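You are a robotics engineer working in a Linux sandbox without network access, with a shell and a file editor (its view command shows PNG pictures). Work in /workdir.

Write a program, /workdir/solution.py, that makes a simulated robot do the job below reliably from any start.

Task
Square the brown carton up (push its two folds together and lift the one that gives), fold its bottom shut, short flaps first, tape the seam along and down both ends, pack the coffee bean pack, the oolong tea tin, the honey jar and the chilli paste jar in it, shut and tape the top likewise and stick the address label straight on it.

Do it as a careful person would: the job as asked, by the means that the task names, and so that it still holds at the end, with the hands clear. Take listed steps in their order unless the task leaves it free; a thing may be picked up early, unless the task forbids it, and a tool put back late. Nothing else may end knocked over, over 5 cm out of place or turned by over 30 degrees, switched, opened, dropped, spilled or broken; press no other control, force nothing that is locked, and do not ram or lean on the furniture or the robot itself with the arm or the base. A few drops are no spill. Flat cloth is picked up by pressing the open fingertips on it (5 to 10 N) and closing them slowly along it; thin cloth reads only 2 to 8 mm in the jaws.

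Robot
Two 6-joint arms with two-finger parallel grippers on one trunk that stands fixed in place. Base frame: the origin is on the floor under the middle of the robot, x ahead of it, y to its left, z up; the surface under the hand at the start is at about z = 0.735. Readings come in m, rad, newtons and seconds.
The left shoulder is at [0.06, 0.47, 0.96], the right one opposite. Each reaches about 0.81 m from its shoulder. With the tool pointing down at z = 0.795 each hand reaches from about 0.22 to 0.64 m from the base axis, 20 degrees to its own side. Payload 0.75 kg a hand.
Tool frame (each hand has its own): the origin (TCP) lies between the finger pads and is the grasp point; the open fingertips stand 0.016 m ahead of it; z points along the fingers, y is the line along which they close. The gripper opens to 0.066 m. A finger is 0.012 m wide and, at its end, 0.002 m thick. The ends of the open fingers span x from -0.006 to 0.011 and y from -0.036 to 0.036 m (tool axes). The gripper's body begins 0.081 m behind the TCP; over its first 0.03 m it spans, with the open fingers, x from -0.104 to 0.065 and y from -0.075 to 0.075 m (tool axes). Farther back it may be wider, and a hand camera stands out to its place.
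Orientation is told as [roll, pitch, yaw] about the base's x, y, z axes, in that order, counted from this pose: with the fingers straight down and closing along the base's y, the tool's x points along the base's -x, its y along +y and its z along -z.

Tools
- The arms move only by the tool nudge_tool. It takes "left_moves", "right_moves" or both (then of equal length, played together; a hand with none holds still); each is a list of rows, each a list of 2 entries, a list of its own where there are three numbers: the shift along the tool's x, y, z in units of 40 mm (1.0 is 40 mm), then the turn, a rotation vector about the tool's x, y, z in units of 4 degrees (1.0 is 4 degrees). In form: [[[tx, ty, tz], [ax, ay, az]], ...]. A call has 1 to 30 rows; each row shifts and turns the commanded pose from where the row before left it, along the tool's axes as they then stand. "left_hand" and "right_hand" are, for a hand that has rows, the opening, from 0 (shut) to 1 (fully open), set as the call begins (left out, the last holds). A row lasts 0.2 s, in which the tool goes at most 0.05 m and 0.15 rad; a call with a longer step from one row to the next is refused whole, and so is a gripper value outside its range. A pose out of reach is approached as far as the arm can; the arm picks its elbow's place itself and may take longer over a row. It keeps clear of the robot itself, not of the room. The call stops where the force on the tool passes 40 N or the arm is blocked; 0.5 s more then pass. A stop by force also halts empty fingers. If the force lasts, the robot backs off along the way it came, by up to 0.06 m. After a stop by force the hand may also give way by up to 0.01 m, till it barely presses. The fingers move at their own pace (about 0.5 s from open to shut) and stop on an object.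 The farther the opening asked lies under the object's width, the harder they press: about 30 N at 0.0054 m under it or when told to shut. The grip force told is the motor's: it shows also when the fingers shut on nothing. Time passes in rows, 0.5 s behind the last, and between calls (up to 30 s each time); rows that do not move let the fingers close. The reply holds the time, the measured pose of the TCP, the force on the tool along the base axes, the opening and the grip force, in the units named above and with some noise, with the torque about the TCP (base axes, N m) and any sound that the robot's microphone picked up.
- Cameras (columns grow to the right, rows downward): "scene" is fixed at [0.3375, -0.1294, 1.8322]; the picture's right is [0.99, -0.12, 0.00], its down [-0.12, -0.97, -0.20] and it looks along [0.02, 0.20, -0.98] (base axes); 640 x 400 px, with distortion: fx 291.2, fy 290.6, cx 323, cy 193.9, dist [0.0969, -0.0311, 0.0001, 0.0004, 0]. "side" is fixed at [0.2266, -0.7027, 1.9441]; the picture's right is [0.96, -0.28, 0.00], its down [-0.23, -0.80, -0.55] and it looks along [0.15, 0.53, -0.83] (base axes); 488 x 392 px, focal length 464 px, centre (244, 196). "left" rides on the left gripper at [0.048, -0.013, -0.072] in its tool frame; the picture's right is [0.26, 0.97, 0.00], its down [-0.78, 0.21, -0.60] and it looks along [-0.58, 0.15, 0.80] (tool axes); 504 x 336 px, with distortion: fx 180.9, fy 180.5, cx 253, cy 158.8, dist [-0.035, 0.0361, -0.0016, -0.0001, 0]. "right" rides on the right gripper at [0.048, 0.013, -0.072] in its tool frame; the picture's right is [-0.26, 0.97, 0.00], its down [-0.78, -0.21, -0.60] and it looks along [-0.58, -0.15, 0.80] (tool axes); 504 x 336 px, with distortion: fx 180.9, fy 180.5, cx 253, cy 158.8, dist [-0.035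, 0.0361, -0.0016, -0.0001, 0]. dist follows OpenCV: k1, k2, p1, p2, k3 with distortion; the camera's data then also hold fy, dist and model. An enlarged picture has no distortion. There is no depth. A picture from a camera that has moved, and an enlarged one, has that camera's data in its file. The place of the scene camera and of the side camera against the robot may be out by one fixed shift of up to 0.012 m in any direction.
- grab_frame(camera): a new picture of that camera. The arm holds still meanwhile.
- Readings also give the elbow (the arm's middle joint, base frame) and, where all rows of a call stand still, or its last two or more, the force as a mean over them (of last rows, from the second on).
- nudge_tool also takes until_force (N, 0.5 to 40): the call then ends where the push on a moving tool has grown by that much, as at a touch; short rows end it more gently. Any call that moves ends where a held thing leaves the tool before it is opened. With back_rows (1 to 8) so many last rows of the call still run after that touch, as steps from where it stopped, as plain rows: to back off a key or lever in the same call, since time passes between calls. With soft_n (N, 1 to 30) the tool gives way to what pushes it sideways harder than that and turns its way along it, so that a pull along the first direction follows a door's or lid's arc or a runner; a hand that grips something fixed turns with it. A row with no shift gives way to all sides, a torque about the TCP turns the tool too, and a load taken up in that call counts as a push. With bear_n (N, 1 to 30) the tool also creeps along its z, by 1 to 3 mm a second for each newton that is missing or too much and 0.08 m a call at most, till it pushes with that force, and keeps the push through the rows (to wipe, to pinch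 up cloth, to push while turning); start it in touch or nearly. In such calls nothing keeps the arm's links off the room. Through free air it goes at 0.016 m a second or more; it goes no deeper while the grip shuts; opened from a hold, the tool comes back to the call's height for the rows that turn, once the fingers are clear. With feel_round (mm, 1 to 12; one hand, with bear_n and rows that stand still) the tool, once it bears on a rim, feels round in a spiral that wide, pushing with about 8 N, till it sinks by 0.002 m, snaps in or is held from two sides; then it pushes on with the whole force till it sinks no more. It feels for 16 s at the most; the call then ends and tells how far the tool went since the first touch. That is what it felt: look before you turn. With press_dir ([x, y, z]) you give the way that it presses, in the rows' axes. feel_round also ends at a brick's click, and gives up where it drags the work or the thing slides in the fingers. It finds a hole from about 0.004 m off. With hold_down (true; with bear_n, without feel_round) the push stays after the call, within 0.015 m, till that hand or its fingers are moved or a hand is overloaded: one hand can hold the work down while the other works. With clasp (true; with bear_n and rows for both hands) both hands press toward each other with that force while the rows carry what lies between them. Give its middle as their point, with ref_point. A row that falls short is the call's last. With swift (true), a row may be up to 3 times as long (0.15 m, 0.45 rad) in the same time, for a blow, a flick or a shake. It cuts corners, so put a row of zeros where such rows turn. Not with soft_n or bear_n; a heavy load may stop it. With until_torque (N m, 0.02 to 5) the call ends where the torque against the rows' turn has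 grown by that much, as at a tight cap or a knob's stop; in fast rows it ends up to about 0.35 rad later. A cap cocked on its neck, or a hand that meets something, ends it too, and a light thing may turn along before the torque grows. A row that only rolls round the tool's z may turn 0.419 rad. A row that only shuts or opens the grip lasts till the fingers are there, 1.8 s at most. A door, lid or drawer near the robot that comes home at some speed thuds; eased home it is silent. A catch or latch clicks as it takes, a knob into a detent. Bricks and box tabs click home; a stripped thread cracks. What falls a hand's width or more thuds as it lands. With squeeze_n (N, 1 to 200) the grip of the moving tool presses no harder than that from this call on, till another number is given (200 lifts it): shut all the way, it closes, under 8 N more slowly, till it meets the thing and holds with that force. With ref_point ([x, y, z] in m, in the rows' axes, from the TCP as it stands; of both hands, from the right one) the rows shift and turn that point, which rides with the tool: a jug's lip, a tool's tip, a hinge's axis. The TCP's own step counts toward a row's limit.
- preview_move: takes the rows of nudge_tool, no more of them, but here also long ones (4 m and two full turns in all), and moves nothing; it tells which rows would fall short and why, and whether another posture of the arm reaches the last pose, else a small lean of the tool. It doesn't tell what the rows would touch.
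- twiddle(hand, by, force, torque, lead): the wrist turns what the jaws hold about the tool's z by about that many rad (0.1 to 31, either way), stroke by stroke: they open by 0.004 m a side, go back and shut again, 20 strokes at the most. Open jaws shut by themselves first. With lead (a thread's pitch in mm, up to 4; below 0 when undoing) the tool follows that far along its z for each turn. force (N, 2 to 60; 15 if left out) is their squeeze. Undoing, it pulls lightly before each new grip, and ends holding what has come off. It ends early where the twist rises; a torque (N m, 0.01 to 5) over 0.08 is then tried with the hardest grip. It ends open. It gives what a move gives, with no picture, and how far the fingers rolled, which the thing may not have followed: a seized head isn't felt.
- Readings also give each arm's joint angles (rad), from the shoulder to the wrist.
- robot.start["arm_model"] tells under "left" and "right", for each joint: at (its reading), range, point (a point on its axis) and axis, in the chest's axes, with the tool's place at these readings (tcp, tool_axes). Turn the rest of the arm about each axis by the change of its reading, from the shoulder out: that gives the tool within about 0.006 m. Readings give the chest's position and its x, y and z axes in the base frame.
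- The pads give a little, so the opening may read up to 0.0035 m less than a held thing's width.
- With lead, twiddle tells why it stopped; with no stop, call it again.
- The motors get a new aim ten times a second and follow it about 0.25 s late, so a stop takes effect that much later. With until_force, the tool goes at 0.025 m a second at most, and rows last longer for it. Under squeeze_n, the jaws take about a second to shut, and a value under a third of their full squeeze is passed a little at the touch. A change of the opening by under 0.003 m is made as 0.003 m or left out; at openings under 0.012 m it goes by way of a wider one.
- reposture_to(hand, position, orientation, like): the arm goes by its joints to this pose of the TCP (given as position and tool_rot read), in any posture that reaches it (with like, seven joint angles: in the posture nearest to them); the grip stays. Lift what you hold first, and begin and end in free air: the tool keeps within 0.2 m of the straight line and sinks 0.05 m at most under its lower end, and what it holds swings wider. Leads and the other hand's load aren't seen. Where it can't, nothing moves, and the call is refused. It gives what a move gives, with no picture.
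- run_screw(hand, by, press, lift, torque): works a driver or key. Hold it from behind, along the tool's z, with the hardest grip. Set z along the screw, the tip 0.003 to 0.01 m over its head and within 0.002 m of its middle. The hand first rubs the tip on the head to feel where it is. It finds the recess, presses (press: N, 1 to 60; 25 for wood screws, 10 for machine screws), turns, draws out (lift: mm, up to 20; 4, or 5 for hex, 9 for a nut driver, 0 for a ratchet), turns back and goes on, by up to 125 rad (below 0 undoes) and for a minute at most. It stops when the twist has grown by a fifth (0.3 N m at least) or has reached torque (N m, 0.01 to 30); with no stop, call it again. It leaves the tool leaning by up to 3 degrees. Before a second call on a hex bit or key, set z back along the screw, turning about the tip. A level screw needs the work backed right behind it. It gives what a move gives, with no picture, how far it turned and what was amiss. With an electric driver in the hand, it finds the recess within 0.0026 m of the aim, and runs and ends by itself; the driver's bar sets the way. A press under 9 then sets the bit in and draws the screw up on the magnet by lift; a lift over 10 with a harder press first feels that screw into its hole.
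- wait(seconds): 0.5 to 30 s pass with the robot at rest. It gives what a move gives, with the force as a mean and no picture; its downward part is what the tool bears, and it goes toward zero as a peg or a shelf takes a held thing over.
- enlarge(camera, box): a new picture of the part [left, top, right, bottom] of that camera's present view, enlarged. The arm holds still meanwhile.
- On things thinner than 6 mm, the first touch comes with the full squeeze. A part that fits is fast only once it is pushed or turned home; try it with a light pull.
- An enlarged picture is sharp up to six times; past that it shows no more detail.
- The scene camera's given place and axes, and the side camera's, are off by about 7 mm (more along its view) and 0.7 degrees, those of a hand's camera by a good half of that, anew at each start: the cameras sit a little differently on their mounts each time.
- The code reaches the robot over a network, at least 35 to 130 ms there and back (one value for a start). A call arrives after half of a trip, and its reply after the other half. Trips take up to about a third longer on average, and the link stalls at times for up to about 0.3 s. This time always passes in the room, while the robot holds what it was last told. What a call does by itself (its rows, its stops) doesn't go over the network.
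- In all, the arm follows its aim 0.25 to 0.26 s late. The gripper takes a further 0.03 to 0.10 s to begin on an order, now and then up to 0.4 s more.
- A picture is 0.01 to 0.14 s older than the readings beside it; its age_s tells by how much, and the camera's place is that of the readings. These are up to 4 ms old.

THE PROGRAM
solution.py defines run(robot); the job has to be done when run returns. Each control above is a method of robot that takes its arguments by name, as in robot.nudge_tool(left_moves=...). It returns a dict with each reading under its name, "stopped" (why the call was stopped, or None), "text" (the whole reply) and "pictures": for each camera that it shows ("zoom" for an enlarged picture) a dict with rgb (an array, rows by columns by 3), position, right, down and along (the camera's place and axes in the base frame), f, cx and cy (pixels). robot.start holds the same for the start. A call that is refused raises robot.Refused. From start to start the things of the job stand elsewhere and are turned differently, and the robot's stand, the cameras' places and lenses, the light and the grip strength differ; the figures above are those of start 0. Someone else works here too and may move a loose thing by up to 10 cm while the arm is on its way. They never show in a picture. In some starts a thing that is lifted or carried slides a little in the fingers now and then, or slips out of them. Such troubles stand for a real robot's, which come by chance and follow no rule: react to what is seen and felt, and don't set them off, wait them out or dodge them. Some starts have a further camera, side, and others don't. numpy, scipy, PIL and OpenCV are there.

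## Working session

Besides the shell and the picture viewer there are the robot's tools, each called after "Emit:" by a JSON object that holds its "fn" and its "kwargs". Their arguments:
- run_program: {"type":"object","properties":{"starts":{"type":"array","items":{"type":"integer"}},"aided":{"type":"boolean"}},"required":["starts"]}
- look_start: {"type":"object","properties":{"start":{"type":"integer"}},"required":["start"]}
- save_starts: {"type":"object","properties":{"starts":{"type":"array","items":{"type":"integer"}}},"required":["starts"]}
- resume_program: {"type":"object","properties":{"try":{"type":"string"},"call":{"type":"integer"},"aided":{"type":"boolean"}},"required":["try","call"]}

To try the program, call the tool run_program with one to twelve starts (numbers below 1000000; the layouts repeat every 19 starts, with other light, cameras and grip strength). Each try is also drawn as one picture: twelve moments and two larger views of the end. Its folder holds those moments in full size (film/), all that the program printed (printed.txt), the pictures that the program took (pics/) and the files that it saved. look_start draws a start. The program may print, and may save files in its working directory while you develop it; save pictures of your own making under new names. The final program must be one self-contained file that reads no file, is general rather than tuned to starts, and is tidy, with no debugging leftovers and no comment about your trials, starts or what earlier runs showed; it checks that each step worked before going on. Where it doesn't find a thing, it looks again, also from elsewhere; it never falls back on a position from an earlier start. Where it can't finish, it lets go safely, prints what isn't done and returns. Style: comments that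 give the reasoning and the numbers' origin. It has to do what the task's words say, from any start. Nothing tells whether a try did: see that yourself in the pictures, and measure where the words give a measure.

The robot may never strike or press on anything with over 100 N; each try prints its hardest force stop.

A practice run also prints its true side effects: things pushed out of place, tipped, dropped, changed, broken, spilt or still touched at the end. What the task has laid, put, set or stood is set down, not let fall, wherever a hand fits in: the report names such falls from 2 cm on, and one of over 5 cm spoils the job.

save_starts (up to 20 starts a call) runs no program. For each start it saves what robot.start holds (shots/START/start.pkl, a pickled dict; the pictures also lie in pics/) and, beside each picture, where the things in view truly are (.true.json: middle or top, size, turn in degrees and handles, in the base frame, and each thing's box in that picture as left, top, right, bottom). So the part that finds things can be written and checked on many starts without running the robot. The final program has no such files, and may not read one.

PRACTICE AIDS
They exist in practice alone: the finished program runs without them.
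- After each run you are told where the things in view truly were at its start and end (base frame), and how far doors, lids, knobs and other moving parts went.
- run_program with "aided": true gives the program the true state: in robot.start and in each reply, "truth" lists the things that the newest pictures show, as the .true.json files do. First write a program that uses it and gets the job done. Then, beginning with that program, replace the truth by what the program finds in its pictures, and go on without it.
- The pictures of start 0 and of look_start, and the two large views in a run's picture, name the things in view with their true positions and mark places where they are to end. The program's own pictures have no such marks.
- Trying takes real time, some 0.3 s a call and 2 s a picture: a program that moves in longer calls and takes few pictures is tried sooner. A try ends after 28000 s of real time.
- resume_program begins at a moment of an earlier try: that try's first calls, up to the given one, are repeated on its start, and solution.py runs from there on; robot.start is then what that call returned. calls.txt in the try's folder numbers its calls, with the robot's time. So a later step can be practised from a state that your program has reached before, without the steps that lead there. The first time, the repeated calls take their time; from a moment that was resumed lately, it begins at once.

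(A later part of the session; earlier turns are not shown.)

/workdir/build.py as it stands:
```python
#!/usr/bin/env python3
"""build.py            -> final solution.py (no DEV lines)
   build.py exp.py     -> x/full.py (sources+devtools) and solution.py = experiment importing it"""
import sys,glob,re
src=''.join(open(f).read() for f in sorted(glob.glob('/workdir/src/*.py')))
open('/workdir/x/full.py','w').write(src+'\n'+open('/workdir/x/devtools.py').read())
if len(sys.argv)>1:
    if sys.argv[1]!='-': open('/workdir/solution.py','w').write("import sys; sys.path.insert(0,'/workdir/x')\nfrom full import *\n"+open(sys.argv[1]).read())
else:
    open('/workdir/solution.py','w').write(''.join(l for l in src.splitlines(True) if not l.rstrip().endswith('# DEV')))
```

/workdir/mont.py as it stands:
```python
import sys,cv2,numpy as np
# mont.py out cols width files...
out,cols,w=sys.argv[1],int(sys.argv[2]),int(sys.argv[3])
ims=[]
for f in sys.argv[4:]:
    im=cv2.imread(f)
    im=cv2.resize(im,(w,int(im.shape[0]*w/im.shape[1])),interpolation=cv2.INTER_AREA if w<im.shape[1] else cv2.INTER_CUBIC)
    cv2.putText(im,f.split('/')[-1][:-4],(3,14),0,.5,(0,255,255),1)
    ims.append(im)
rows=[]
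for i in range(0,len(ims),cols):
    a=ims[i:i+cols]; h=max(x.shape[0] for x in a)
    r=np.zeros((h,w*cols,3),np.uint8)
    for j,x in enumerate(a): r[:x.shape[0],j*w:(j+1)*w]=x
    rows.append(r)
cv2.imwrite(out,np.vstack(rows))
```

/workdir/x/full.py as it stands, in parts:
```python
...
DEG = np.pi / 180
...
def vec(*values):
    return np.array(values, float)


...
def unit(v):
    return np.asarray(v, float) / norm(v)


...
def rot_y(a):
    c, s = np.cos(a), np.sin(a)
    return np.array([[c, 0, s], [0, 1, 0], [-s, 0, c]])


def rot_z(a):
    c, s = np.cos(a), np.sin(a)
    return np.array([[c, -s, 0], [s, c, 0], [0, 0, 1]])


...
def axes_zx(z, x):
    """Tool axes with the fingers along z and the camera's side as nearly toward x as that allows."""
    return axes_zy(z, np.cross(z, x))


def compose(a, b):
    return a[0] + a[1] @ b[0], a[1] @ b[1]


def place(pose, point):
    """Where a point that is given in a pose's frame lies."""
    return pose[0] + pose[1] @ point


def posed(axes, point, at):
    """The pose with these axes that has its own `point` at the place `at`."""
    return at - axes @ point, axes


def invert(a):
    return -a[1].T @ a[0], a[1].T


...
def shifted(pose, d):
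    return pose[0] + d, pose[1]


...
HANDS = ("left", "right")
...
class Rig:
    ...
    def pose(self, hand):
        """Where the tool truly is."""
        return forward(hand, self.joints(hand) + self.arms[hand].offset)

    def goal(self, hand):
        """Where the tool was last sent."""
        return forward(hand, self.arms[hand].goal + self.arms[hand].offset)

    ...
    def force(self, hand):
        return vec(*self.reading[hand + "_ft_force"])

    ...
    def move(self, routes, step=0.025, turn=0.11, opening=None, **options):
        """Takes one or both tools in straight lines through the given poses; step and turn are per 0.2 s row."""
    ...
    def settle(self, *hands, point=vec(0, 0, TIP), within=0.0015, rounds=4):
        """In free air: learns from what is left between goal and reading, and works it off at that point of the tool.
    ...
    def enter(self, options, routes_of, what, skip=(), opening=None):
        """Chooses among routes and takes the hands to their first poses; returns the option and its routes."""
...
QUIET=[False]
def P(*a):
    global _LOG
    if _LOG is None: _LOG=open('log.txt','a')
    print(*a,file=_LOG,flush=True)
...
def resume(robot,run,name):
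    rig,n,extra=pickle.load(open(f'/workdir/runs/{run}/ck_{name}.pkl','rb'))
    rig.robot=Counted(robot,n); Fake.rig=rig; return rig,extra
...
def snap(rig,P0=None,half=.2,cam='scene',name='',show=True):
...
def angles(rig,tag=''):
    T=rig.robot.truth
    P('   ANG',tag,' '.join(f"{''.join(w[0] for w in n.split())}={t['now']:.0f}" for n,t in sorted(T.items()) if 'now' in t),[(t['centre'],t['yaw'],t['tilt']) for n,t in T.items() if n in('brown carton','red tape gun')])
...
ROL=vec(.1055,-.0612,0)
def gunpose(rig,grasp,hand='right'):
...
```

Emit:
{"fn": "resume_program", "kwargs": {"try": "057_start7", "call": 134, "aided": true}}

```text
start 7: the program ran to its end; ended at 256 s after 42 calls; force stops 0; side effects: pc carton back bottom is still touched; pc carton front bottom is still touched; pc gun is still touched; picture: runs/065_start7/film.png
truly, at the start (base frame, m): brown carton middle [0.361, 0.13, 0.737], turned -91.0 degrees; coffee bean pack middle [0.369, 0.528, 0.779], turned -28.0 degrees; brown carton inside top [0.316, 0.131, 0.813], turned -91.0 degrees; oolong tea tin middle [0.449, 0.486, 0.776], turned -28.0 degrees; honey jar middle [0.327, 0.449, 0.771], turned -28.0 degrees; chilli paste jar middle [0.406, 0.406, 0.765], turned -28.0 degrees; address label middle [0.394, -0.356, 0.81], turned -90.0 degrees; label feeder middle [0.42, -0.356, 0.772], turned -90.0 degrees; red tape gun middle [0.419, -0.195, 0.764], turned 4.0 degrees; flat produce tray middle [0.388, 0.467, 0.742], turned -28.0 degrees; brown carton left bottom flap middle [0.276, 0.166, 0.743], turned to 0.0 degrees (shut 90.0, open 0.0); brown carton left wall middle [0.361, 0.165, 0.743], turned to 2.0 degrees (shut 90.0, open 0.0); brown carton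 front bottom flap middle [0.272, 0.131, 0.737], turned to 0.0 degrees (shut 90.0, open 0.0)
truly, at the end (base frame, m): brown carton middle [0.311, -0.063, 0.861], turned -33.0 degrees; coffee bean pack middle [0.369, 0.528, 0.779], turned -28.0 degrees; brown carton inside top [0.353, 0.001, 0.906], turned -33.0 degrees; oolong tea tin middle [0.449, 0.486, 0.776], turned -28.0 degrees; honey jar middle [0.327, 0.449, 0.771], turned -28.0 degrees; chilli paste jar middle [0.406, 0.406, 0.765], turned -28.0 degrees; address label middle [0.394, -0.356, 0.81], turned -90.0 degrees; brown carton left bottom flap middle [0.291, 0.041, 0.908], turned to 90.0 degrees (shut 90.0, open 0.0); red tape gun middle [0.412, -0.04, 1.136], turned 157.0 degrees; brown carton front bottom flap middle [0.331, -0.031, 0.912], turned to 90.3 degrees (shut 90.0, open 0.0); brown carton left wall middle [0.259, 0.062, 0.861], turned to 89.8 degrees (shut 90.0, open 0.0); brown carton back bottom flap middle [0.374, 0.033, 0.912], turned to 90.3 degrees (shut 90.0, open 0.0); brown carton back wall middle [0.395, 0.065, 0.861], turned to 90.2 degrees (shut 90.0, open 0.0); brown carton right bottom flap middle [0.414, -0.039, 0.908], turned to 90.0 degrees (shut 90.0, open 0.0); brown carton left top flap middle [0.259, 0.062, 0.777], turned to -0.0 degrees (shut 90.0, open 0.0); brown carton front top flap middle [0.31, -0.063, 0.773], turned to -0.4 degrees (shut 90.0, open 0.0)
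truly, parts that move: brown carton left bottom flap turns from 90 (shut) to 0 (open) degrees: 0 at the start, 0 to 90 on the way, 90 at the end; brown carton left wall turns from 90 (shut) to 0 (open) degrees: 2 at the start, 2 to 89.9 on the way, 89.8 at the end; brown carton front bottom flap turns from 90 (shut) to 0 (open) degrees: 0 at the start, 0 to 90.3 on the way, 90.3 at the end; brown carton back bottom flap turns from 90 (shut) to 0 (open) degrees: 35.2 at the start, 35.1 to 90.3 on the way, 90.3 at the end; brown carton right bottom flap turns from 90 (shut) to 0 (open) degrees: 85.3 at the start, 85.3 to 90 on the way, 90 at the end; brown carton back wall turns from 90 (shut) to 0 (open) degrees: 90.1 at the start, 90.1 to 90.2 on the way, 90.2 at the end; brown carton left top flap turns from 90 (shut) to 0 (open) degrees: -0 at the start, -0 to -0 on the way, -0 at the end; brown carton front top flap turns from 90 (shut) to 0 (open) degrees: 1 at the start, -0.4 to 11.8 on the way, -0.4 at the end
```

```bash
cd /workdir && ./L 4 380
```

```text
/workdir/runs/065_start7
   CHOICE push 1.0 0
   ANG dragged bbf=74 btf=-0 bw=90 fbf=69 ftf=12 lbf=89 lw=90 rbf=89 rw=90 [([0.3211, -0.0618, 0.86], -32.4, 89)]
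   BOX  [0.3634 0.0024 0.8612] a [ 0.838 -0.545  0.   ] b [ 0.008  0.011 -1.   ]
   ANG s01_ bbf=44 btf=-0 bw=90 fbf=44 ftf=1 lbf=86 lw=90 rbf=86 rw=90 [([0.3202, -0.0638, 0.861], -32.4, 90)]
   BOX  [0.362  0.0012 0.8614] a [ 0.841 -0.541  0.   ] b [ 0. -0. -1.]
   CHOICE hold 1.0 0
   ANG s02_ bbf=85 bw=90 fbf=81 ftf=-0 lbf=89 ltf=-0 lw=90 rbf=89 rw=90 [([0.3212, -0.0628, 0.861], -32.4, 90)]
   BOX  [0.3629 0.0024 0.8613] a [ 0.842 -0.539  0.   ] b [-0.001 -0.002 -1.   ]
CK shut 156
   CHOICE gun 0.92 0
   GUN phi 0.5 at [-0.0719 -0.026   0.0025] wobble [-0.9  0.2] res [-1. -0. -0.  1.  0. -0.] tilt 0
   GUN phi 27.6 at [-0.0775 -0.026  -0.0002] wobble [-1.4  0.4] res [-1.  1.  0.  1.  1. -0.] tilt 28
CK gun 162
   CHOICE tape 1.0 0
   GUN phi 27.6 at [-0.0776 -0.026  -0.0023] wobble [3.1 0.4] res [-1.  1.  1. -1.  1. -1.] tilt 90
   ANG before bbf=87 bw=90 fbf=85 ftf=-0 lbf=90 ltf=-0 lw=90 rbf=90 [([0.3212, -0.0628, 0.861], -32.4, 90), ([0.4903, -0.078, 1.084], 76.6, 90)]
   GUN phi 27.3 at [-0.0776 -0.026  -0.0031] wobble [3.7 2. ] res [-1.  1.  1. -1.  0. -1.] tilt 90
      roller [-98.   4.  28.] [-1.  -0.4 12.2] [ 5.   2.9 -3.3] [array([ 0., -5., 12.]), array([-1.,  1.,  1.])]
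   GUN phi 27.3 at [-0.0776 -0.026  -0.0031] wobble [3.7 2. ] res [-1.  1.  1. -1.  0. -1.] tilt 90
CK over 167
#168 t=247.9 r [ 0.477 -0.067  1.103] e[ 2 -1  6] r[ 1.2 -0.1 -0.7] F[2.1 0.  4.3] w0.0218 28.3 q[ 0.73  0.16  1.58  0.45  0.4  -0.57]
   !! ['heard: rip']
   ANG pressed bbf=90 bw=90 fbf=90 ftf=-0 lbf=90 ltf=-0 lw=90 rbf=90 [([0.3221, -0.0617, 0.861], -32.4, 90), ([0.4913, -0.079, 1.066], 113.6, 91)]
   GUN phi 25.9 at [-0.0778 -0.026  -0.0029] wobble [2.7 0.3] res [-1.  0.  1. -1.  0. -1.] tilt 91
      roller [-96.   2.  11.] [ 0.9 -1.9  8.5] [2.1 0.  4.3] [array([ 0., -5.,  9.]), array([ 2., -1.,  6.])]
   ANG rolled bbf=90 bw=90 fbf=90 ftf=-0 lbf=90 ltf=-0 lw=90 rbf=90 [([0.3221, -0.0617, 0.861], -32.4, 90), ([0.4481, -0.0524, 1.066], 126.6, 90)]
   GUN phi 25.9 at [-0.077  -0.026  -0.0029] wobble [ 1.3 -0.3] res [-0.  0.  1. -0.  0. -1.] tilt 90
      roller [-46.   3.  11.] [ 1.4 -1.5  9.8] [ 3.5  3.7 -1. ] [array([ 0., -5.,  9.]), array([-0., -0.,  6.])]
   ANG mid bbf=90 bw=90 fbf=90 ftf=-0 lbf=90 ltf=-0 lw=90 rbf=90 [([0.3221, -0.0617, 0.861], -32.4, 90), ([0.4038, -0.0259, 1.066], 127.6, 90)]
   GUN phi 25.9 at [-0.0768 -0.026  -0.0032] wobble [-0.5 -0.7] res [ 0. -0.  1.  0. -0. -1.] tilt 90
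      roller [ 5.  2. 11.] [ 0.3 -0.8 10.5] [ 1.9  3.7 -2. ] [array([ 0., -5.,  9.]), array([-2., -0.,  5.])]
CK mid 174
#175 t=255.5 r [ 0.411 -0.025  1.179] e[ 0 -1 -1] r[ 0.3  0.6 -0. ] F[-2.9 -2.2 -6.5] w0.0218 27.7 q[ 0.92  0.1   1.42 -0.06  0.6  -0.01]
   !! ['heard: snap']
   ANG lifted bbf=90 bw=90 fbf=90 ftf=-0 lbf=90 ltf=-0 lw=90 rbf=90 [([0.3221, -0.0617, 0.861], -32.4, 90), ([0.4229, -0.0377, 1.136], 157.6, 90)]
   GUN phi 25.6 at [-0.0775 -0.026  -0.0033] wobble [2.6 0.6] res [-1.  0.  0. -1.  0. -0.] tilt 90
      roller [-17.   9.  81.] [ 0.7 -1.  10.7] [-2.9 -2.2 -6.5] [array([ 0., -5.,  9.]), array([-0., -1., -1.])]
```

View /workdir/v/m.png

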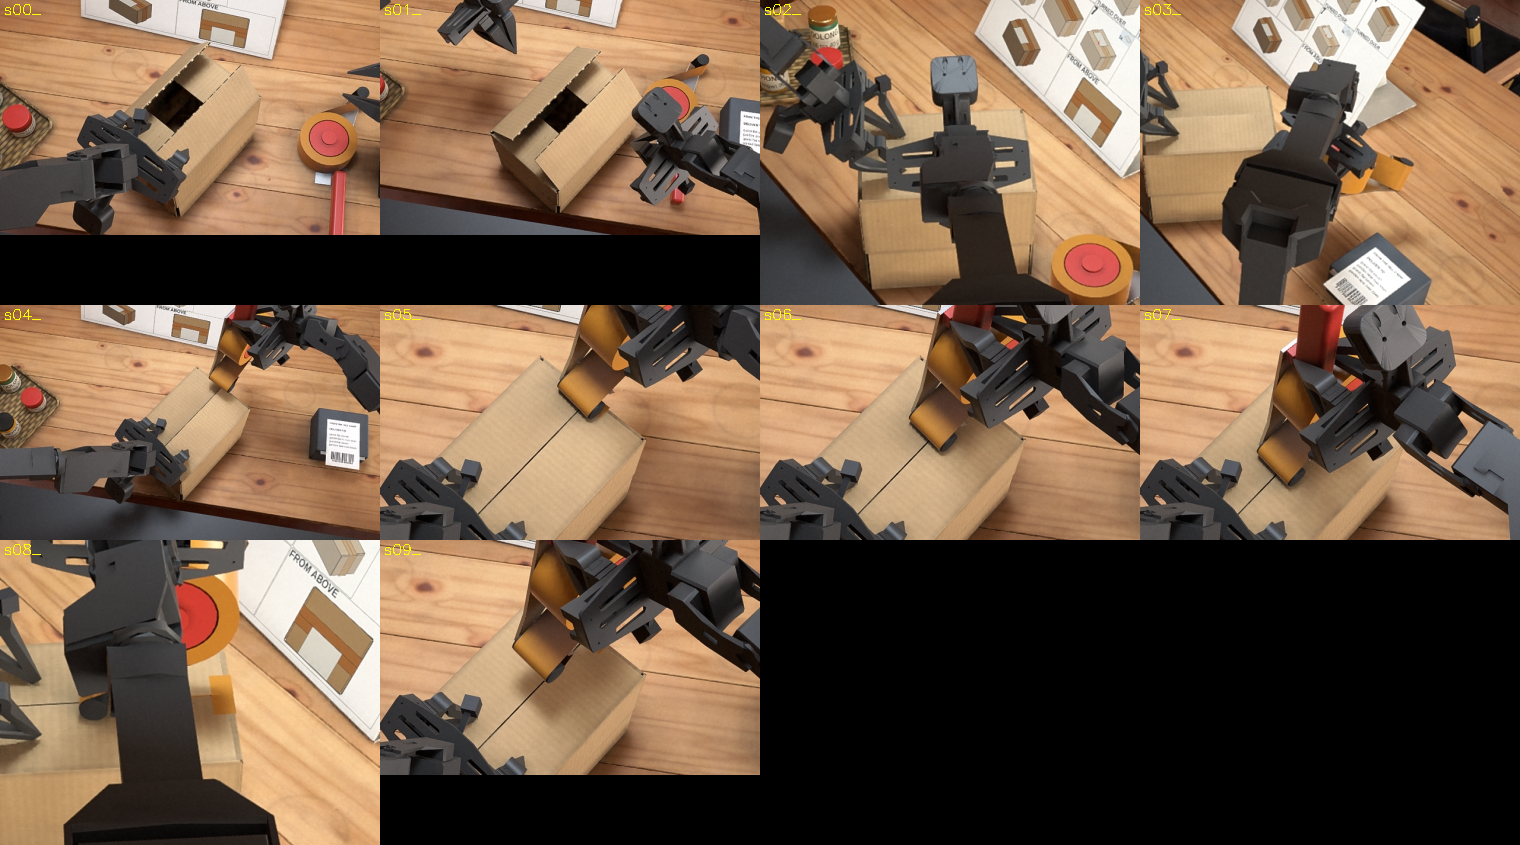

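```bash
cd /workdir && cp e1.py x/e_tape2.py
python3 mont.py v/m.png 3 500 runs/065_start7/s07_.png runs/065_start7/s08_.png runs/065_start7/s09_.png; ls runs/065_start7 runs/065_start7/film | head -60
```

```text
runs/065_start7:
calls.txt
ck_gun.pkl
ck_mid.pkl
ck_over.pkl
ck_shut.pkl
film
film.png
log.txt
pics
printed.txt
s00_.json
s00_.png
s01_.json
s01_.png
s02_.json
s02_.png
s03_.json
s03_.png
s04_.json
s04_.png
s05_.json
s05_.png
s06_.json
s06_.png
s07_.json
s07_.png
s08_.json
s08_.png
s09_.json
s09_.png
solution.py

runs/065_start7/film:
00_193s.png
01_193s.png
02_204s.png
03_204s.png
04_215s.png
05_215s.png
06_227s.png
07_227s.png
08_243s.png
09_243s.png
10_256s.png
11_256s.png
```

View /workdir/runs/065_start7/film.png

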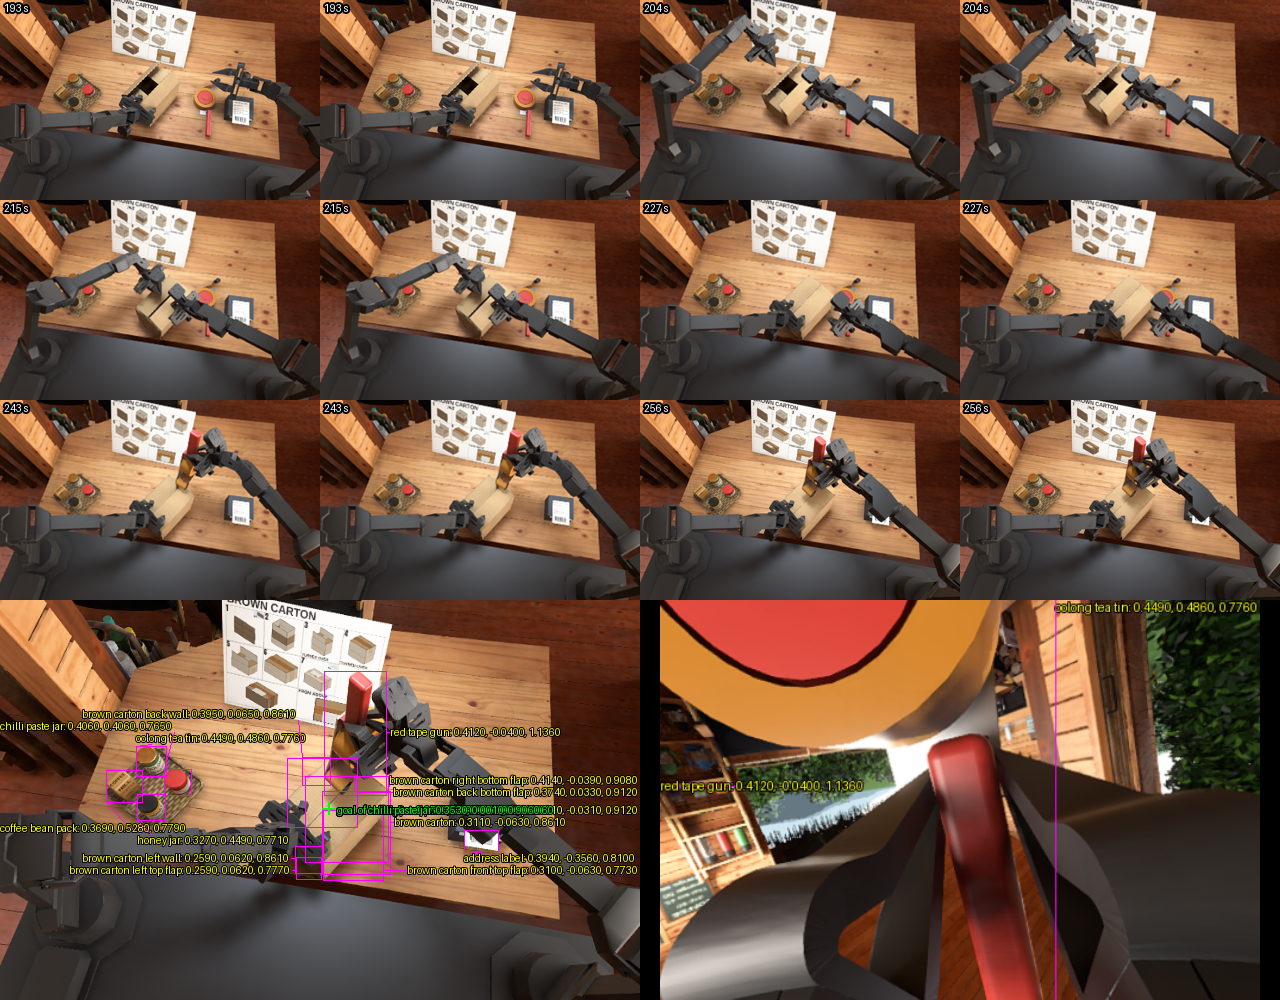

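```bash
cd /workdir && cat >> x/devtools.py <<'EOF'
class Taper:
    "dev helper for tape experiments"
    def __init__(s,rig,ex): s.rig=rig; s.top=ex['top']; s.t=ex['t']; s.n=np.cross(Z,s.t); s.grasp=ex['grasp']; s.G=ex.get('G')
    def gp(s,x,z,lean,y=0):
        u=-Z*np.cos(lean*DEG)-s.t*np.sin(lean*DEG)
        return compose(posed(np.c_[u,np.cross(s.n,u),s.n],ROL,s.top+s.t*x+Z*z+s.n*y),s.grasp)
    def show(s,tag,refit=False):
        rig=s.rig; angles(rig,tag); g=gunpose(rig,s.grasp); d=place(compose(rig.pose('right'),invert(g)),ROL)-s.top
        if refit: s.grasp=g
        P('      roller',np.round(np.array([d@s.t,d@s.n,d[2]])*1000),rig.force('left'),rig.force('right'),[np.round((rig.pose(h)[0]-rig.goal(h)[0])*1000) for h in HANDS])
    def ck(s,name): ck(s.rig,name,top=s.top,t=s.t,grasp=s.grasp,G=s.G)
EOF
cat > e1.py <<'EOF'
import full
def run(robot):
    rig,ex=resume(robot,'065_start7','mid'); QUIET[0]=True; k=Taper(rig,ex); gp=k.gp; top=k.top; t=k.t; r=.012
    snap(rig,top,.14,'side',show=False)
    for z in (.02,.03,.04,.05,.065,.08):
        rig.move({'right':gp(0,z,0)},step=.005); P('z',z)
        if z in(.03,.05): snap(rig,top,.14,'side',show=False)
    rig.move({'right':gp(0,.08,0,.17)}); snap(rig,top,.14,show=False); k.show('away')
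    rig.move({'left':shifted(rig.goal('left'),Z*.06+t*.06)},step=.008); snap(rig,top,.14,show=False); k.show('left off')
    rig.robot.wait(seconds=10); snap(rig,top,.14,'side',show=False); k.show('waited')
EOF
./build.py e1.py && ./dry 7
```

```text
dry ok, rows 37
```

Emit:
{"fn": "resume_program", "kwargs": {"try": "065_start7", "call": 174, "aided": true}}

```text
start 7: the program ran to its end; ended at 276 s after 15 calls; force stops 0; side effects: pc gun is still touched; picture: runs/066_start7/film.png
truly, at the start (base frame, m): brown carton middle [0.361, 0.13, 0.737], turned -91.0 degrees; coffee bean pack middle [0.369, 0.528, 0.779], turned -28.0 degrees; brown carton inside top [0.316, 0.131, 0.813], turned -91.0 degrees; oolong tea tin middle [0.449, 0.486, 0.776], turned -28.0 degrees; honey jar middle [0.327, 0.449, 0.771], turned -28.0 degrees; chilli paste jar middle [0.406, 0.406, 0.765], turned -28.0 degrees; address label middle [0.394, -0.356, 0.81], turned -90.0 degrees; label feeder middle [0.42, -0.356, 0.772], turned -90.0 degrees; red tape gun middle [0.419, -0.195, 0.764], turned 4.0 degrees; flat produce tray middle [0.388, 0.467, 0.742], turned -28.0 degrees; brown carton left bottom flap middle [0.276, 0.166, 0.743], turned to 0.0 degrees (shut 90.0, open 0.0); brown carton left wall middle [0.361, 0.165, 0.743], turned to 2.0 degrees (shut 90.0, open 0.0); brown carton front bottom flap middle [0.272, 0.131, 0.737], turned to 0.0 degrees (shut 90.0, open 0.0)
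truly, at the end (base frame, m): brown carton middle [0.288, -0.047, 0.861], turned -30.0 degrees; coffee bean pack middle [0.369, 0.528, 0.779], turned -28.0 degrees; brown carton inside top [0.327, 0.019, 0.906], turned -30.0 degrees; oolong tea tin middle [0.449, 0.486, 0.776], turned -28.0 degrees; honey jar middle [0.327, 0.449, 0.771], turned -28.0 degrees; chilli paste jar middle [0.406, 0.406, 0.765], turned -28.0 degrees; address label middle [0.394, -0.356, 0.81], turned -90.0 degrees; red tape gun middle [0.301, -0.173, 1.137], turned 148.0 degrees; brown carton left bottom flap middle [0.263, 0.056, 0.91], turned to 87.2 degrees (shut 90.0, open 0.0); brown carton front bottom flap middle [0.303, -0.021, 0.936], turned to 51.6 degrees (shut 90.0, open 0.0); brown carton back bottom flap middle [0.35, 0.06, 0.936], turned to 51.7 degrees (shut 90.0, open 0.0); brown carton left wall middle [0.23, 0.075, 0.861], turned to 89.8 degrees (shut 90.0, open 0.0); brown carton back wall middle [0.365, 0.086, 0.861], turned to 90.2 degrees (shut 90.0, open 0.0); brown carton right bottom flap middle [0.391, -0.017, 0.91], turned to 87.2 degrees (shut 90.0, open 0.0); brown carton left top flap middle [0.23, 0.075, 0.777], turned to -0.0 degrees (shut 90.0, open 0.0); brown carton right wall middle [0.424, -0.036, 0.861], turned to 89.8 degrees (shut 90.0, open 0.0)
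truly, parts that move: brown carton left bottom flap turns from 90 (shut) to 0 (open) degrees: 0 at the start, 0 to 90 on the way, 87.2 at the end; brown carton left wall turns from 90 (shut) to 0 (open) degrees: 2 at the start, 2 to 89.9 on the way, 89.8 at the end; brown carton front bottom flap turns from 90 (shut) to 0 (open) degrees: 0 at the start, 0 to 90.3 on the way, 51.6 at the end; brown carton back bottom flap turns from 90 (shut) to 0 (open) degrees: 35.2 at the start, 35.1 to 90.3 on the way, 51.7 at the end; brown carton right bottom flap turns from 90 (shut) to 0 (open) degrees: 85.3 at the start, 85.3 to 90 on the way, 87.2 at the end; brown carton back wall turns from 90 (shut) to 0 (open) degrees: 90.1 at the start, 90.1 to 90.2 on the way, 90.2 at the end; brown carton left top flap turns from 90 (shut) to 0 (open) degrees: -0 at the start, -0 to -0 on the way, -0 at the end; brown carton front top flap turns from 90 (shut) to 0 (open) degrees: 1 at the start, -0.4 to 11.8 on the way, -0.4 at the end
```

```bash
cd /workdir && ./L 3 480
```

```text
/workdir/runs/066_start7
#176 t=254.5 r [ 0.394 -0.014  1.119] e[-2  1  2] r[0.3 0.4 0.1] F[ 0.1  0.2 -6.6] w0.0218 28.1 q[ 0.98  0.1   1.61 -0.21  0.41  0.16]
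   !! ['heard: snap']
z 0.02
z 0.03
z 0.04
z 0.05
z 0.065
z 0.08
   ANG away bbf=90 bw=90 fbf=90 ftf=-0 lbf=90 ltf=-0 lw=90 rbf=90 [([0.3221, -0.0617, 0.861], -32.4, 90), ([0.3143, -0.1698, 1.138], 138.6, 90)]
   GUN phi 25.7 at [-0.0779 -0.026  -0.0043] wobble [4. 1.] res [-1.  1.  1. -1.  0. -1.] tilt 90
      roller [  4. 178.  83.] [ 1.1  0.3 11.8] [ 2.7  2.3 -3.1] [array([ 0., -5.,  9.]), array([-0., -0.,  2.])]
#186 t=265.3 l [0.253 0.071 0.979] e[ 0 -1  0] r[-0.1 -0.4 -0.4] F[ 0.8 -3.3  0.3] w0.0659 0.3 q[ 1.3   0.04  1.92 -0.55  0.8  -2.08]
   !! ['heard: rip']
   ANG left off bbf=52 bw=90 fbf=52 lbf=87 ltf=-0 lw=90 rbf=87 rw=90 [([0.299, -0.046, 0.861], -29.4, 90), ([0.3143, -0.1708, 1.137], 145.6, 90)]
   GUN phi 25.9 at [-0.0774 -0.026  -0.0044] wobble [5.1 1.6] res [-1.  1.  1. -1.  0. -1.] tilt 90
      roller [  3. 181.  82.] [ 0.8 -3.3  0.3] [ 1.  3. -4.] [array([-0., -1.,  0.]), array([-1., -1.,  1.])]
   ANG waited bbf=52 bw=90 fbf=52 lbf=87 ltf=-0 lw=90 rbf=87 rw=90 [([0.299, -0.046, 0.861], -29.4, 90), ([0.3133, -0.1718, 1.137], 148.6, 90)]
   GUN phi 25.4 at [-0.0779 -0.026  -0.0056] wobble [6.  1.6] res [-1.  1.  0. -1.  0. -0.] tilt 90
      roller [  4. 184.  82.] [ 0.8 -3.3  0.3] [ 1.  3. -4.] [array([-0., -1.,  0.]), array([-1., -1.,  1.])]
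```

View /workdir/v/m.png

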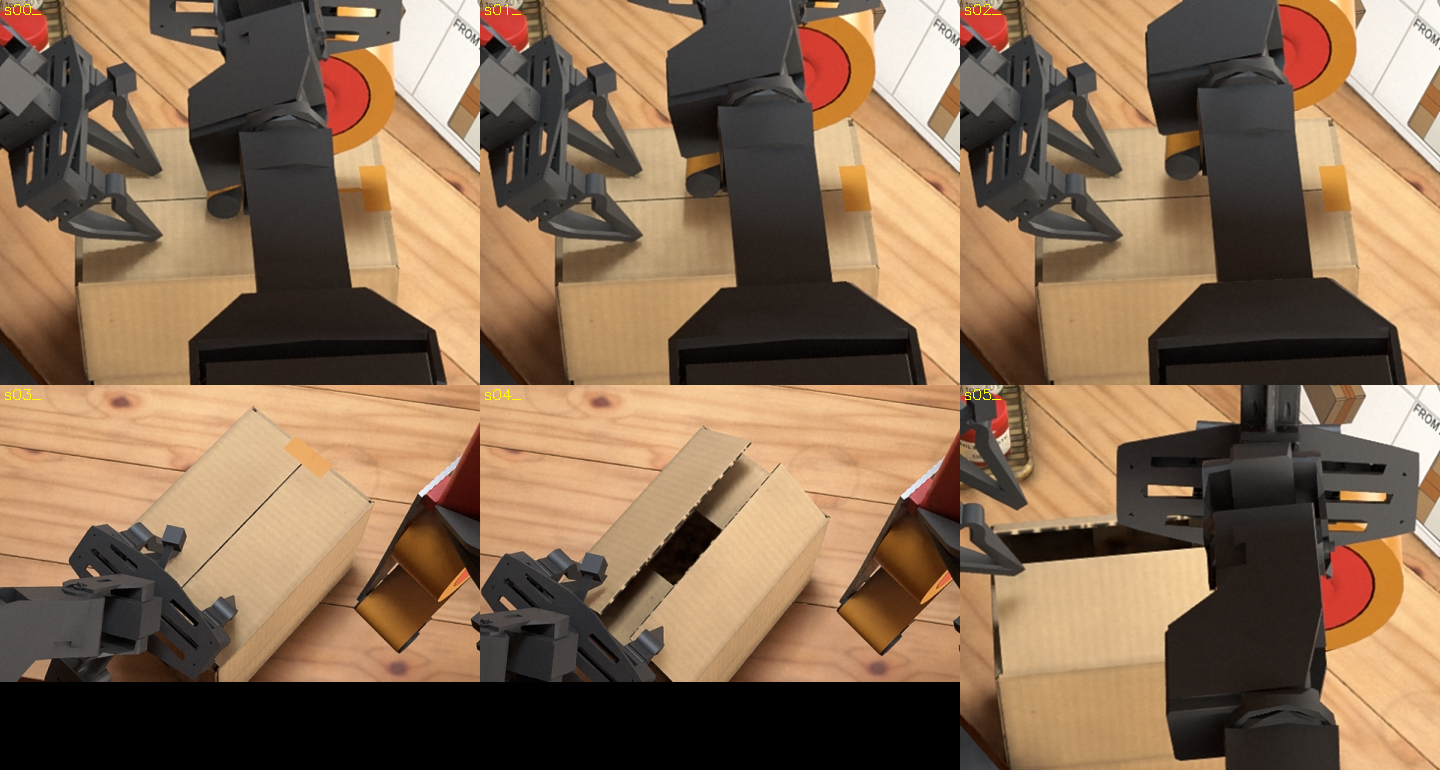

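```bash
cd /workdir
cat >> x/devtools.py <<'EOF'
def peek(rig,hand,target,dirs,dist=(.16,.2,.25),skip=()):
    "puts the hand camera so that it looks at target from one of dirs"
    al=unit(vec(-.58,.15*(1 if hand=='left' else -1),.8)); cam=vec(.048,-.013*(1 if hand=='left' else -1),-.072)
    def pose(o):
        d,D,roll,tilt=o; d=unit(d); R=axes_zx(-d,Z)@rot_z(roll*DEG)@rot_y(tilt*DEG)
        return {hand:[posed(R,cam,target+d*D)]*2}
    rig.enter([(d,D,roll,tilt) for d in dirs for D in dist for tilt in (36,50,65,20) for roll in (180,0,90,-90,135,-135,45,-45)],pose,'peek',skip=skip)
    return snap(rig,cam=hand,show=False)
EOF
cat > e1.py <<'EOF'
import full
def run(robot):
    rig,ex=resume(robot,'065_start7','over'); QUIET[0]=True; k=Taper(rig,ex); gp=k.gp; top=k.top; t=k.t; r=.012; e=.1135+r
    rig.move({'right':gp(-.098,r-.012,0)},step=.005)
    for s,d in ((-.07,.012),(-.04,.018),(-.01,.025),(.02,.032)):
        rig.move({'right':shifted(rig.goal('right'),Z*(gp(s,r-d,0)[0][2]-rig.goal('right')[0][2]))},step=.005)
        rig.move({'right':gp(s,r-d,0)},step=.005); snap(rig,top,.14,'side',show=False); k.show(f'{s} {d}')
    rig.move({'right':gp(.02,.06,0)},step=.008); rig.move({'right':[gp(-.05,.06,0,.15)]}); snap(rig,top,.14,show=False); k.ck('top')
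    lam=-15
    rig.move({'right':[gp(-e-.025,.03,lam),gp(-e-.025,-.045,lam)]},step=.012); rig.settle('right',rounds=2); snap(rig,top,.2,show=False); k.show('wall',True)
    rig.move({'right':gp(-e-.005,-.045,lam)},step=.005); rig.settle('right',rounds=2); k.ck('wall')
    for d in (.005,.012,.02,.03):
        rig.move({'right':gp(-e+d,-.045,lam)},step=.004); snap(rig,top-t*.1,.14,'side',show=False); k.show(f'wall {d}')
    for z in (-.03,-.015,0):
        rig.move({'right':gp(-e+.03,z,lam)},step=.004); snap(rig,top-t*.1,.14,'side',show=False); k.show(f'up {z}')
    rig.move({'right':[gp(-e-.04,0,lam),gp(-e-.02,.05,0,.15)]},step=.01)
    rig.move({'left':shifted(rig.goal('left'),Z*.1+t*.03)},step=.008); snap(rig,top,.14,show=False); k.show('left off')
    peek(rig,'left',top-t*.11-Z*.02,[-t*.5+Z-k.n*.8,-t*.3+Z-k.n*.8])
EOF
./build.py e1.py && ./dry 7 && grep CHOICE /tmp/dry/log.txt
```

```text
dry ok, rows 148
   CHOICE peek 1.0 (array([0.6839, 0.5122, 1.    ]), 0.16, -90, 36)
```

Emit:
{"fn": "resume_program", "kwargs": {"try": "065_start7", "call": 167, "aided": true}}

```text
start 7: the program ran to its end; ended at 296 s after 42 calls; force stops 0; side effects: pc gun is still touched; picture: runs/067_start7/film.png
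truly, at the start (base frame, m): brown carton middle [0.361, 0.13, 0.737], turned -91.0 degrees; coffee bean pack middle [0.369, 0.528, 0.779], turned -28.0 degrees; brown carton inside top [0.316, 0.131, 0.813], turned -91.0 degrees; oolong tea tin middle [0.449, 0.486, 0.776], turned -28.0 degrees; honey jar middle [0.327, 0.449, 0.771], turned -28.0 degrees; chilli paste jar middle [0.406, 0.406, 0.765], turned -28.0 degrees; address label middle [0.394, -0.356, 0.81], turned -90.0 degrees; label feeder middle [0.42, -0.356, 0.772], turned -90.0 degrees; red tape gun middle [0.419, -0.195, 0.764], turned 4.0 degrees; flat produce tray middle [0.388, 0.467, 0.742], turned -28.0 degrees; brown carton left bottom flap middle [0.276, 0.166, 0.743], turned to 0.0 degrees (shut 90.0, open 0.0); brown carton left wall middle [0.361, 0.165, 0.743], turned to 2.0 degrees (shut 90.0, open 0.0); brown carton front bottom flap middle [0.272, 0.131, 0.737], turned to 0.0 degrees (shut 90.0, open 0.0)
truly, at the end (base frame, m): brown carton middle [0.308, -0.059, 0.861], turned -33.0 degrees; coffee bean pack middle [0.369, 0.528, 0.779], turned -28.0 degrees; brown carton inside top [0.35, 0.005, 0.906], turned -33.0 degrees; oolong tea tin middle [0.449, 0.486, 0.776], turned -28.0 degrees; honey jar middle [0.327, 0.449, 0.771], turned -28.0 degrees; chilli paste jar middle [0.406, 0.406, 0.765], turned -28.0 degrees; address label middle [0.394, -0.356, 0.81], turned -90.0 degrees; red tape gun middle [0.438, -0.232, 1.107], turned 42.0 degrees; brown carton right bottom flap middle [0.412, -0.035, 0.908], turned to 90.0 degrees (shut 90.0, open 0.0); brown carton right wall middle [0.444, -0.056, 0.861], turned to 89.8 degrees (shut 90.0, open 0.0); brown carton back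 bottom flap middle [0.372, 0.037, 0.912], turned to 90.3 degrees (shut 90.0, open 0.0); brown carton front bottom flap middle [0.329, -0.027, 0.912], turned to 90.3 degrees (shut 90.0, open 0.0); brown carton back wall middle [0.393, 0.069, 0.861], turned to 90.2 degrees (shut 90.0, open 0.0); brown carton right top flap middle [0.444, -0.056, 0.777], turned to 0.2 degrees (shut 90.0, open 0.0); brown carton left bottom flap middle [0.289, 0.045, 0.908], turned to 90.0 degrees (shut 90.0, open 0.0); brown carton back top flap middle [0.392, 0.068, 0.773], turned to 2.0 degrees (shut 90.0, open 0.0)
truly, parts that move: brown carton left bottom flap turns from 90 (shut) to 0 (open) degrees: 0 at the start, 0 to 90 on the way, 90 at the end; brown carton left wall turns from 90 (shut) to 0 (open) degrees: 2 at the start, 2 to 89.9 on the way, 89.8 at the end; brown carton front bottom flap turns from 90 (shut) to 0 (open) degrees: 0 at the start, 0 to 90.3 on the way, 90.3 at the end; brown carton back bottom flap turns from 90 (shut) to 0 (open) degrees: 35.2 at the start, 35.1 to 90.3 on the way, 90.3 at the end; brown carton right bottom flap turns from 90 (shut) to 0 (open) degrees: 85.3 at the start, 85.3 to 90 on the way, 90 at the end; brown carton back wall turns from 90 (shut) to 0 (open) degrees: 90.1 at the start, 90.1 to 90.2 on the way, 90.2 at the end; brown carton left top flap turns from 90 (shut) to 0 (open) degrees: -0 at the start, -0 to -0 on the way, -0 at the end; brown carton front top flap turns from 90 (shut) to 0 (open) degrees: 1 at the start, -0.5 to 11.8 on the way, -0.4 at the end
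```

```bash
cd /workdir && G='ANG|roller|!!|GUN|CK' C=150 ./L 4 380
```

```text
/workdir/runs/067_start7
   !! ['heard: rip']
   !! ['heard: rip']
   ANG -0.07 0.012 bbf=90 bw=90 fbf=90 ftf=-0 lbf=90 ltf=-0 lw=90 rbf=90 [([0.3221, -0.0617, 0.861], -32.4, 90), ([0.4652, -0.0652, 1.066], 150.6, 90)
   GUN phi 25.1 at [-0.077  -0.026  -0.0032] wobble [1.9 0.3] res [-1.  0.  1. -0.  0. -1.] tilt 90
      roller [-68.   7.  11.] [ 0.3 -0.9 10.7] [4.6 2.5 0.4] [array([ 0., -5.,  9.]), array([-0., -1.,  9.])]
   !! ['heard: rip']
   ANG -0.04 0.018 bbf=90 bw=90 fbf=90 ftf=-0 lbf=90 ltf=-0 lw=90 rbf=90 [([0.3221, -0.0617, 0.861], -32.4, 90), ([0.439, -0.0485, 1.065], 154.6, 90)]
   GUN phi 24.2 at [-0.0773 -0.026  -0.0025] wobble [-0.1 -0.8] res [ 0. -0.  1.  0. -0. -1.] tilt 90
      roller [-37.   5.  10.] [ 0.3 -0.1  9.6] [2.7 3.2 1.1] [array([ 1., -5.,  9.]), array([-0., -2., 15.])]
   !! ['heard: rip']
   !! ['heard: rip']
   ANG -0.01 0.025 bbf=90 bw=90 fbf=90 ftf=-0 lbf=90 ltf=-0 lw=90 rbf=90 [([0.3221, -0.0617, 0.861], -32.4, 90), ([0.4138, -0.0328, 1.065], 144.6, 90)
   GUN phi 23.4 at [-0.0767 -0.026  -0.0023] wobble [-0.6 -1.9] res [ 0. -0.  1.  0. -0. -1.] tilt 90
      roller [-6.  3. 11.] [-1.3  0.3 10.6] [3.1 2.3 3.3] [array([ 1., -5.,  9.]), array([ 1., -3., 21.])]
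   !! ['heard: rip']
   ANG 0.02 0.032 bbf=90 bw=90 fbf=90 ftf=-0 lbf=90 ltf=-0 lw=90 rbf=90 [([0.3221, -0.0617, 0.861], -32.4, 90), ([0.3867, -0.0171, 1.064], 143.6, 90)]
   GUN phi 22.7 at [-0.0773 -0.026  -0.0026] wobble [ 0.6 -1.6] res [ 0.  0.  1.  0. -0. -1.] tilt 90
      roller [28.  6. 10.] [ 0.8 -0.2 10.9] [2.5 0.1 6.3] [array([ 1., -5.,  9.]), array([-1., -3., 28.])]
   !! ['heard: snap']
CK top 183
   ANG wall bbf=90 bw=90 fbf=90 ftf=-0 lbf=90 ltf=-0 lw=90 rbf=90 [([0.3221, -0.0617, 0.861], -32.4, 90), ([0.5609, -0.1282, 0.988], 158.6, 85)]
   GUN phi 22.7 at [-0.0783 -0.026  -0.0034] wobble [4.5 1. ] res [-1.  1.  1. -1.  0. -1.] tilt 85
      roller [-148.   20.  -47.] [-1.  -0.9 11.9] [ 5.1  3.2 -5.3] [array([ 0., -5.,  9.]), array([-1., -0., -4.])]
CK wall 190
   ANG wall 0.005 bbf=90 bw=90 fbf=90 ftf=-0 lbf=90 ltf=-0 lw=90 rbf=90 [([0.3221, -0.0617, 0.861], -32.4, 90), ([0.5407, -0.1125, 0.991], 138.6, 89)]
   GUN phi 22.2 at [-0.0785 -0.026  -0.004 ] wobble [3.4 1.8] res [-1.  0.  1. -1.  0. -1.] tilt 89
      roller [-127.    6.  -49.] [-0.6 -0.4 10.5] [ 5.2  2.1 -5.1] [array([ 0., -5.,  9.]), array([ 2., -2., -2.])]
   ANG wall 0.012 bbf=90 bw=90 fbf=90 ftf=-0 lbf=90 ltf=-0 lw=90 rbf=90 [([0.3221, -0.0617, 0.861], -32.4, 90), ([0.5377, -0.1115, 0.993], 137.6, 90)]
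   GUN phi 23.1 at [-0.0777 -0.026  -0.004 ] wobble [2.8 2. ] res [-1.  0.  1. -1.  0. -1.] tilt 90
      roller [-126.    4.  -48.] [-0.8 -0.6 11.4] [ 6.   1.  -4.3] [array([ 0., -5.,  9.]), array([ 4., -5., -1.])]
   ANG wall 0.02 bbf=90 bw=90 fbf=90 ftf=-0 lbf=90 ltf=-0 lw=90 rbf=90 [([0.3221, -0.0617, 0.861], -32.4, 90), ([0.5346, -0.1085, 0.993], 134.6, 90)]
   GUN phi 23.4 at [-0.0784 -0.026  -0.0037] wobble [2.6 2.7] res [-1.  0.  1. -1.  0. -1.] tilt 90
      roller [-125.    3.  -50.] [-0.8  0.5 12.2] [ 6.9 -0.8 -6.1] [array([ 0., -5.,  9.]), array([ 6., -6., -0.])]
   ANG wall 0.03 bbf=90 bw=90 fbf=90 ftf=-0 lbf=90 ltf=-0 lw=90 rbf=90 [([0.3221, -0.0617, 0.861], -32.4, 90), ([0.5296, -0.1056, 0.995], 125.6, 92)]
   GUN phi 24.8 at [-0.0784 -0.026  -0.0034] wobble [-1.  4.] res [-0.  0.  1. -0.  0. -1.] tilt 92
      roller [-127.   -2.  -52.] [-1.6  0.1 11.5] [ 7.  -0.5 -4.2] [array([ 0., -5.,  9.]), array([ 8., -8.,  1.])]
   ANG up -0.03 bbf=90 bw=90 fbf=90 ftf=-0 lbf=90 ltf=-0 lw=90 rbf=90 [([0.3221, -0.0617, 0.861], -32.4, 90), ([0.5276, -0.1046, 1.007], 118.6, 93)]
   GUN phi 25.6 at [-0.0787 -0.026  -0.0042] wobble [-0.4  5.5] res [-1.  0.  0. -0.  0. -0.] tilt 93
      roller [-127.   -1.  -42.] [-1.1 -0.2 10.7] [ 4.1 -2.  -6.1] [array([ 0., -5.,  9.]), array([ 5., -6., -2.])]
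   ANG up -0.015 bbf=90 bw=90 fbf=90 ftf=-0 lbf=90 ltf=-0 lw=90 rbf=90 [([0.3221, -0.0617, 0.861], -32.4, 90), ([0.5276, -0.1036, 1.022], 116.6, 93)]
   GUN phi 26.1 at [-0.0781 -0.026  -0.0043] wobble [-0.   5.4] res [-1.  0.  1. -0.  0. -1.] tilt 93
      roller [-125.   -3.  -26.] [-1.1  0.  11.7] [ 5.  -2.  -6.3] [array([ 0., -5.,  9.]), array([ 5., -5., -2.])]
   ANG up 0 bbf=90 bw=90 fbf=90 ftf=-0 lbf=90 ltf=-0 lw=90 rbf=90 [([0.3221, -0.0617, 0.861], -32.4, 90), ([0.5276, -0.1026, 1.036], 115.6, 93)]
   GUN phi 26.1 at [-0.0781 -0.026  -0.0033] wobble [-1.3  4.8] res [-0.  0.  1. -0.  0. -1.] tilt 93
      roller [-125.   -5.  -12.] [-0.1  0.1 12.1] [ 2.5 -2.  -7.4] [array([ 0., -5.,  9.]), array([ 5., -5., -3.])]
   ANG left off bbf=90 bw=90 fbf=90 lbf=90 ltf=-0 lw=90 rbf=90 rw=90 [([0.3191, -0.0578, 0.861], -32.4, 90), ([0.4519, -0.2294, 1.107], 42.6, 98)]
   GUN phi 27.6 at [-0.0795 -0.026  -0.0047] wobble [5.6 5.7] res [-2.  1.  1. -1.  1. -1.] tilt 98
      roller [-153.  144.   48.] [ 0.7 -1.  -2.4] [ 3.9  2.4 -4. ] [array([-1., -0., -2.]), array([-2., -0.,  1.])]
```

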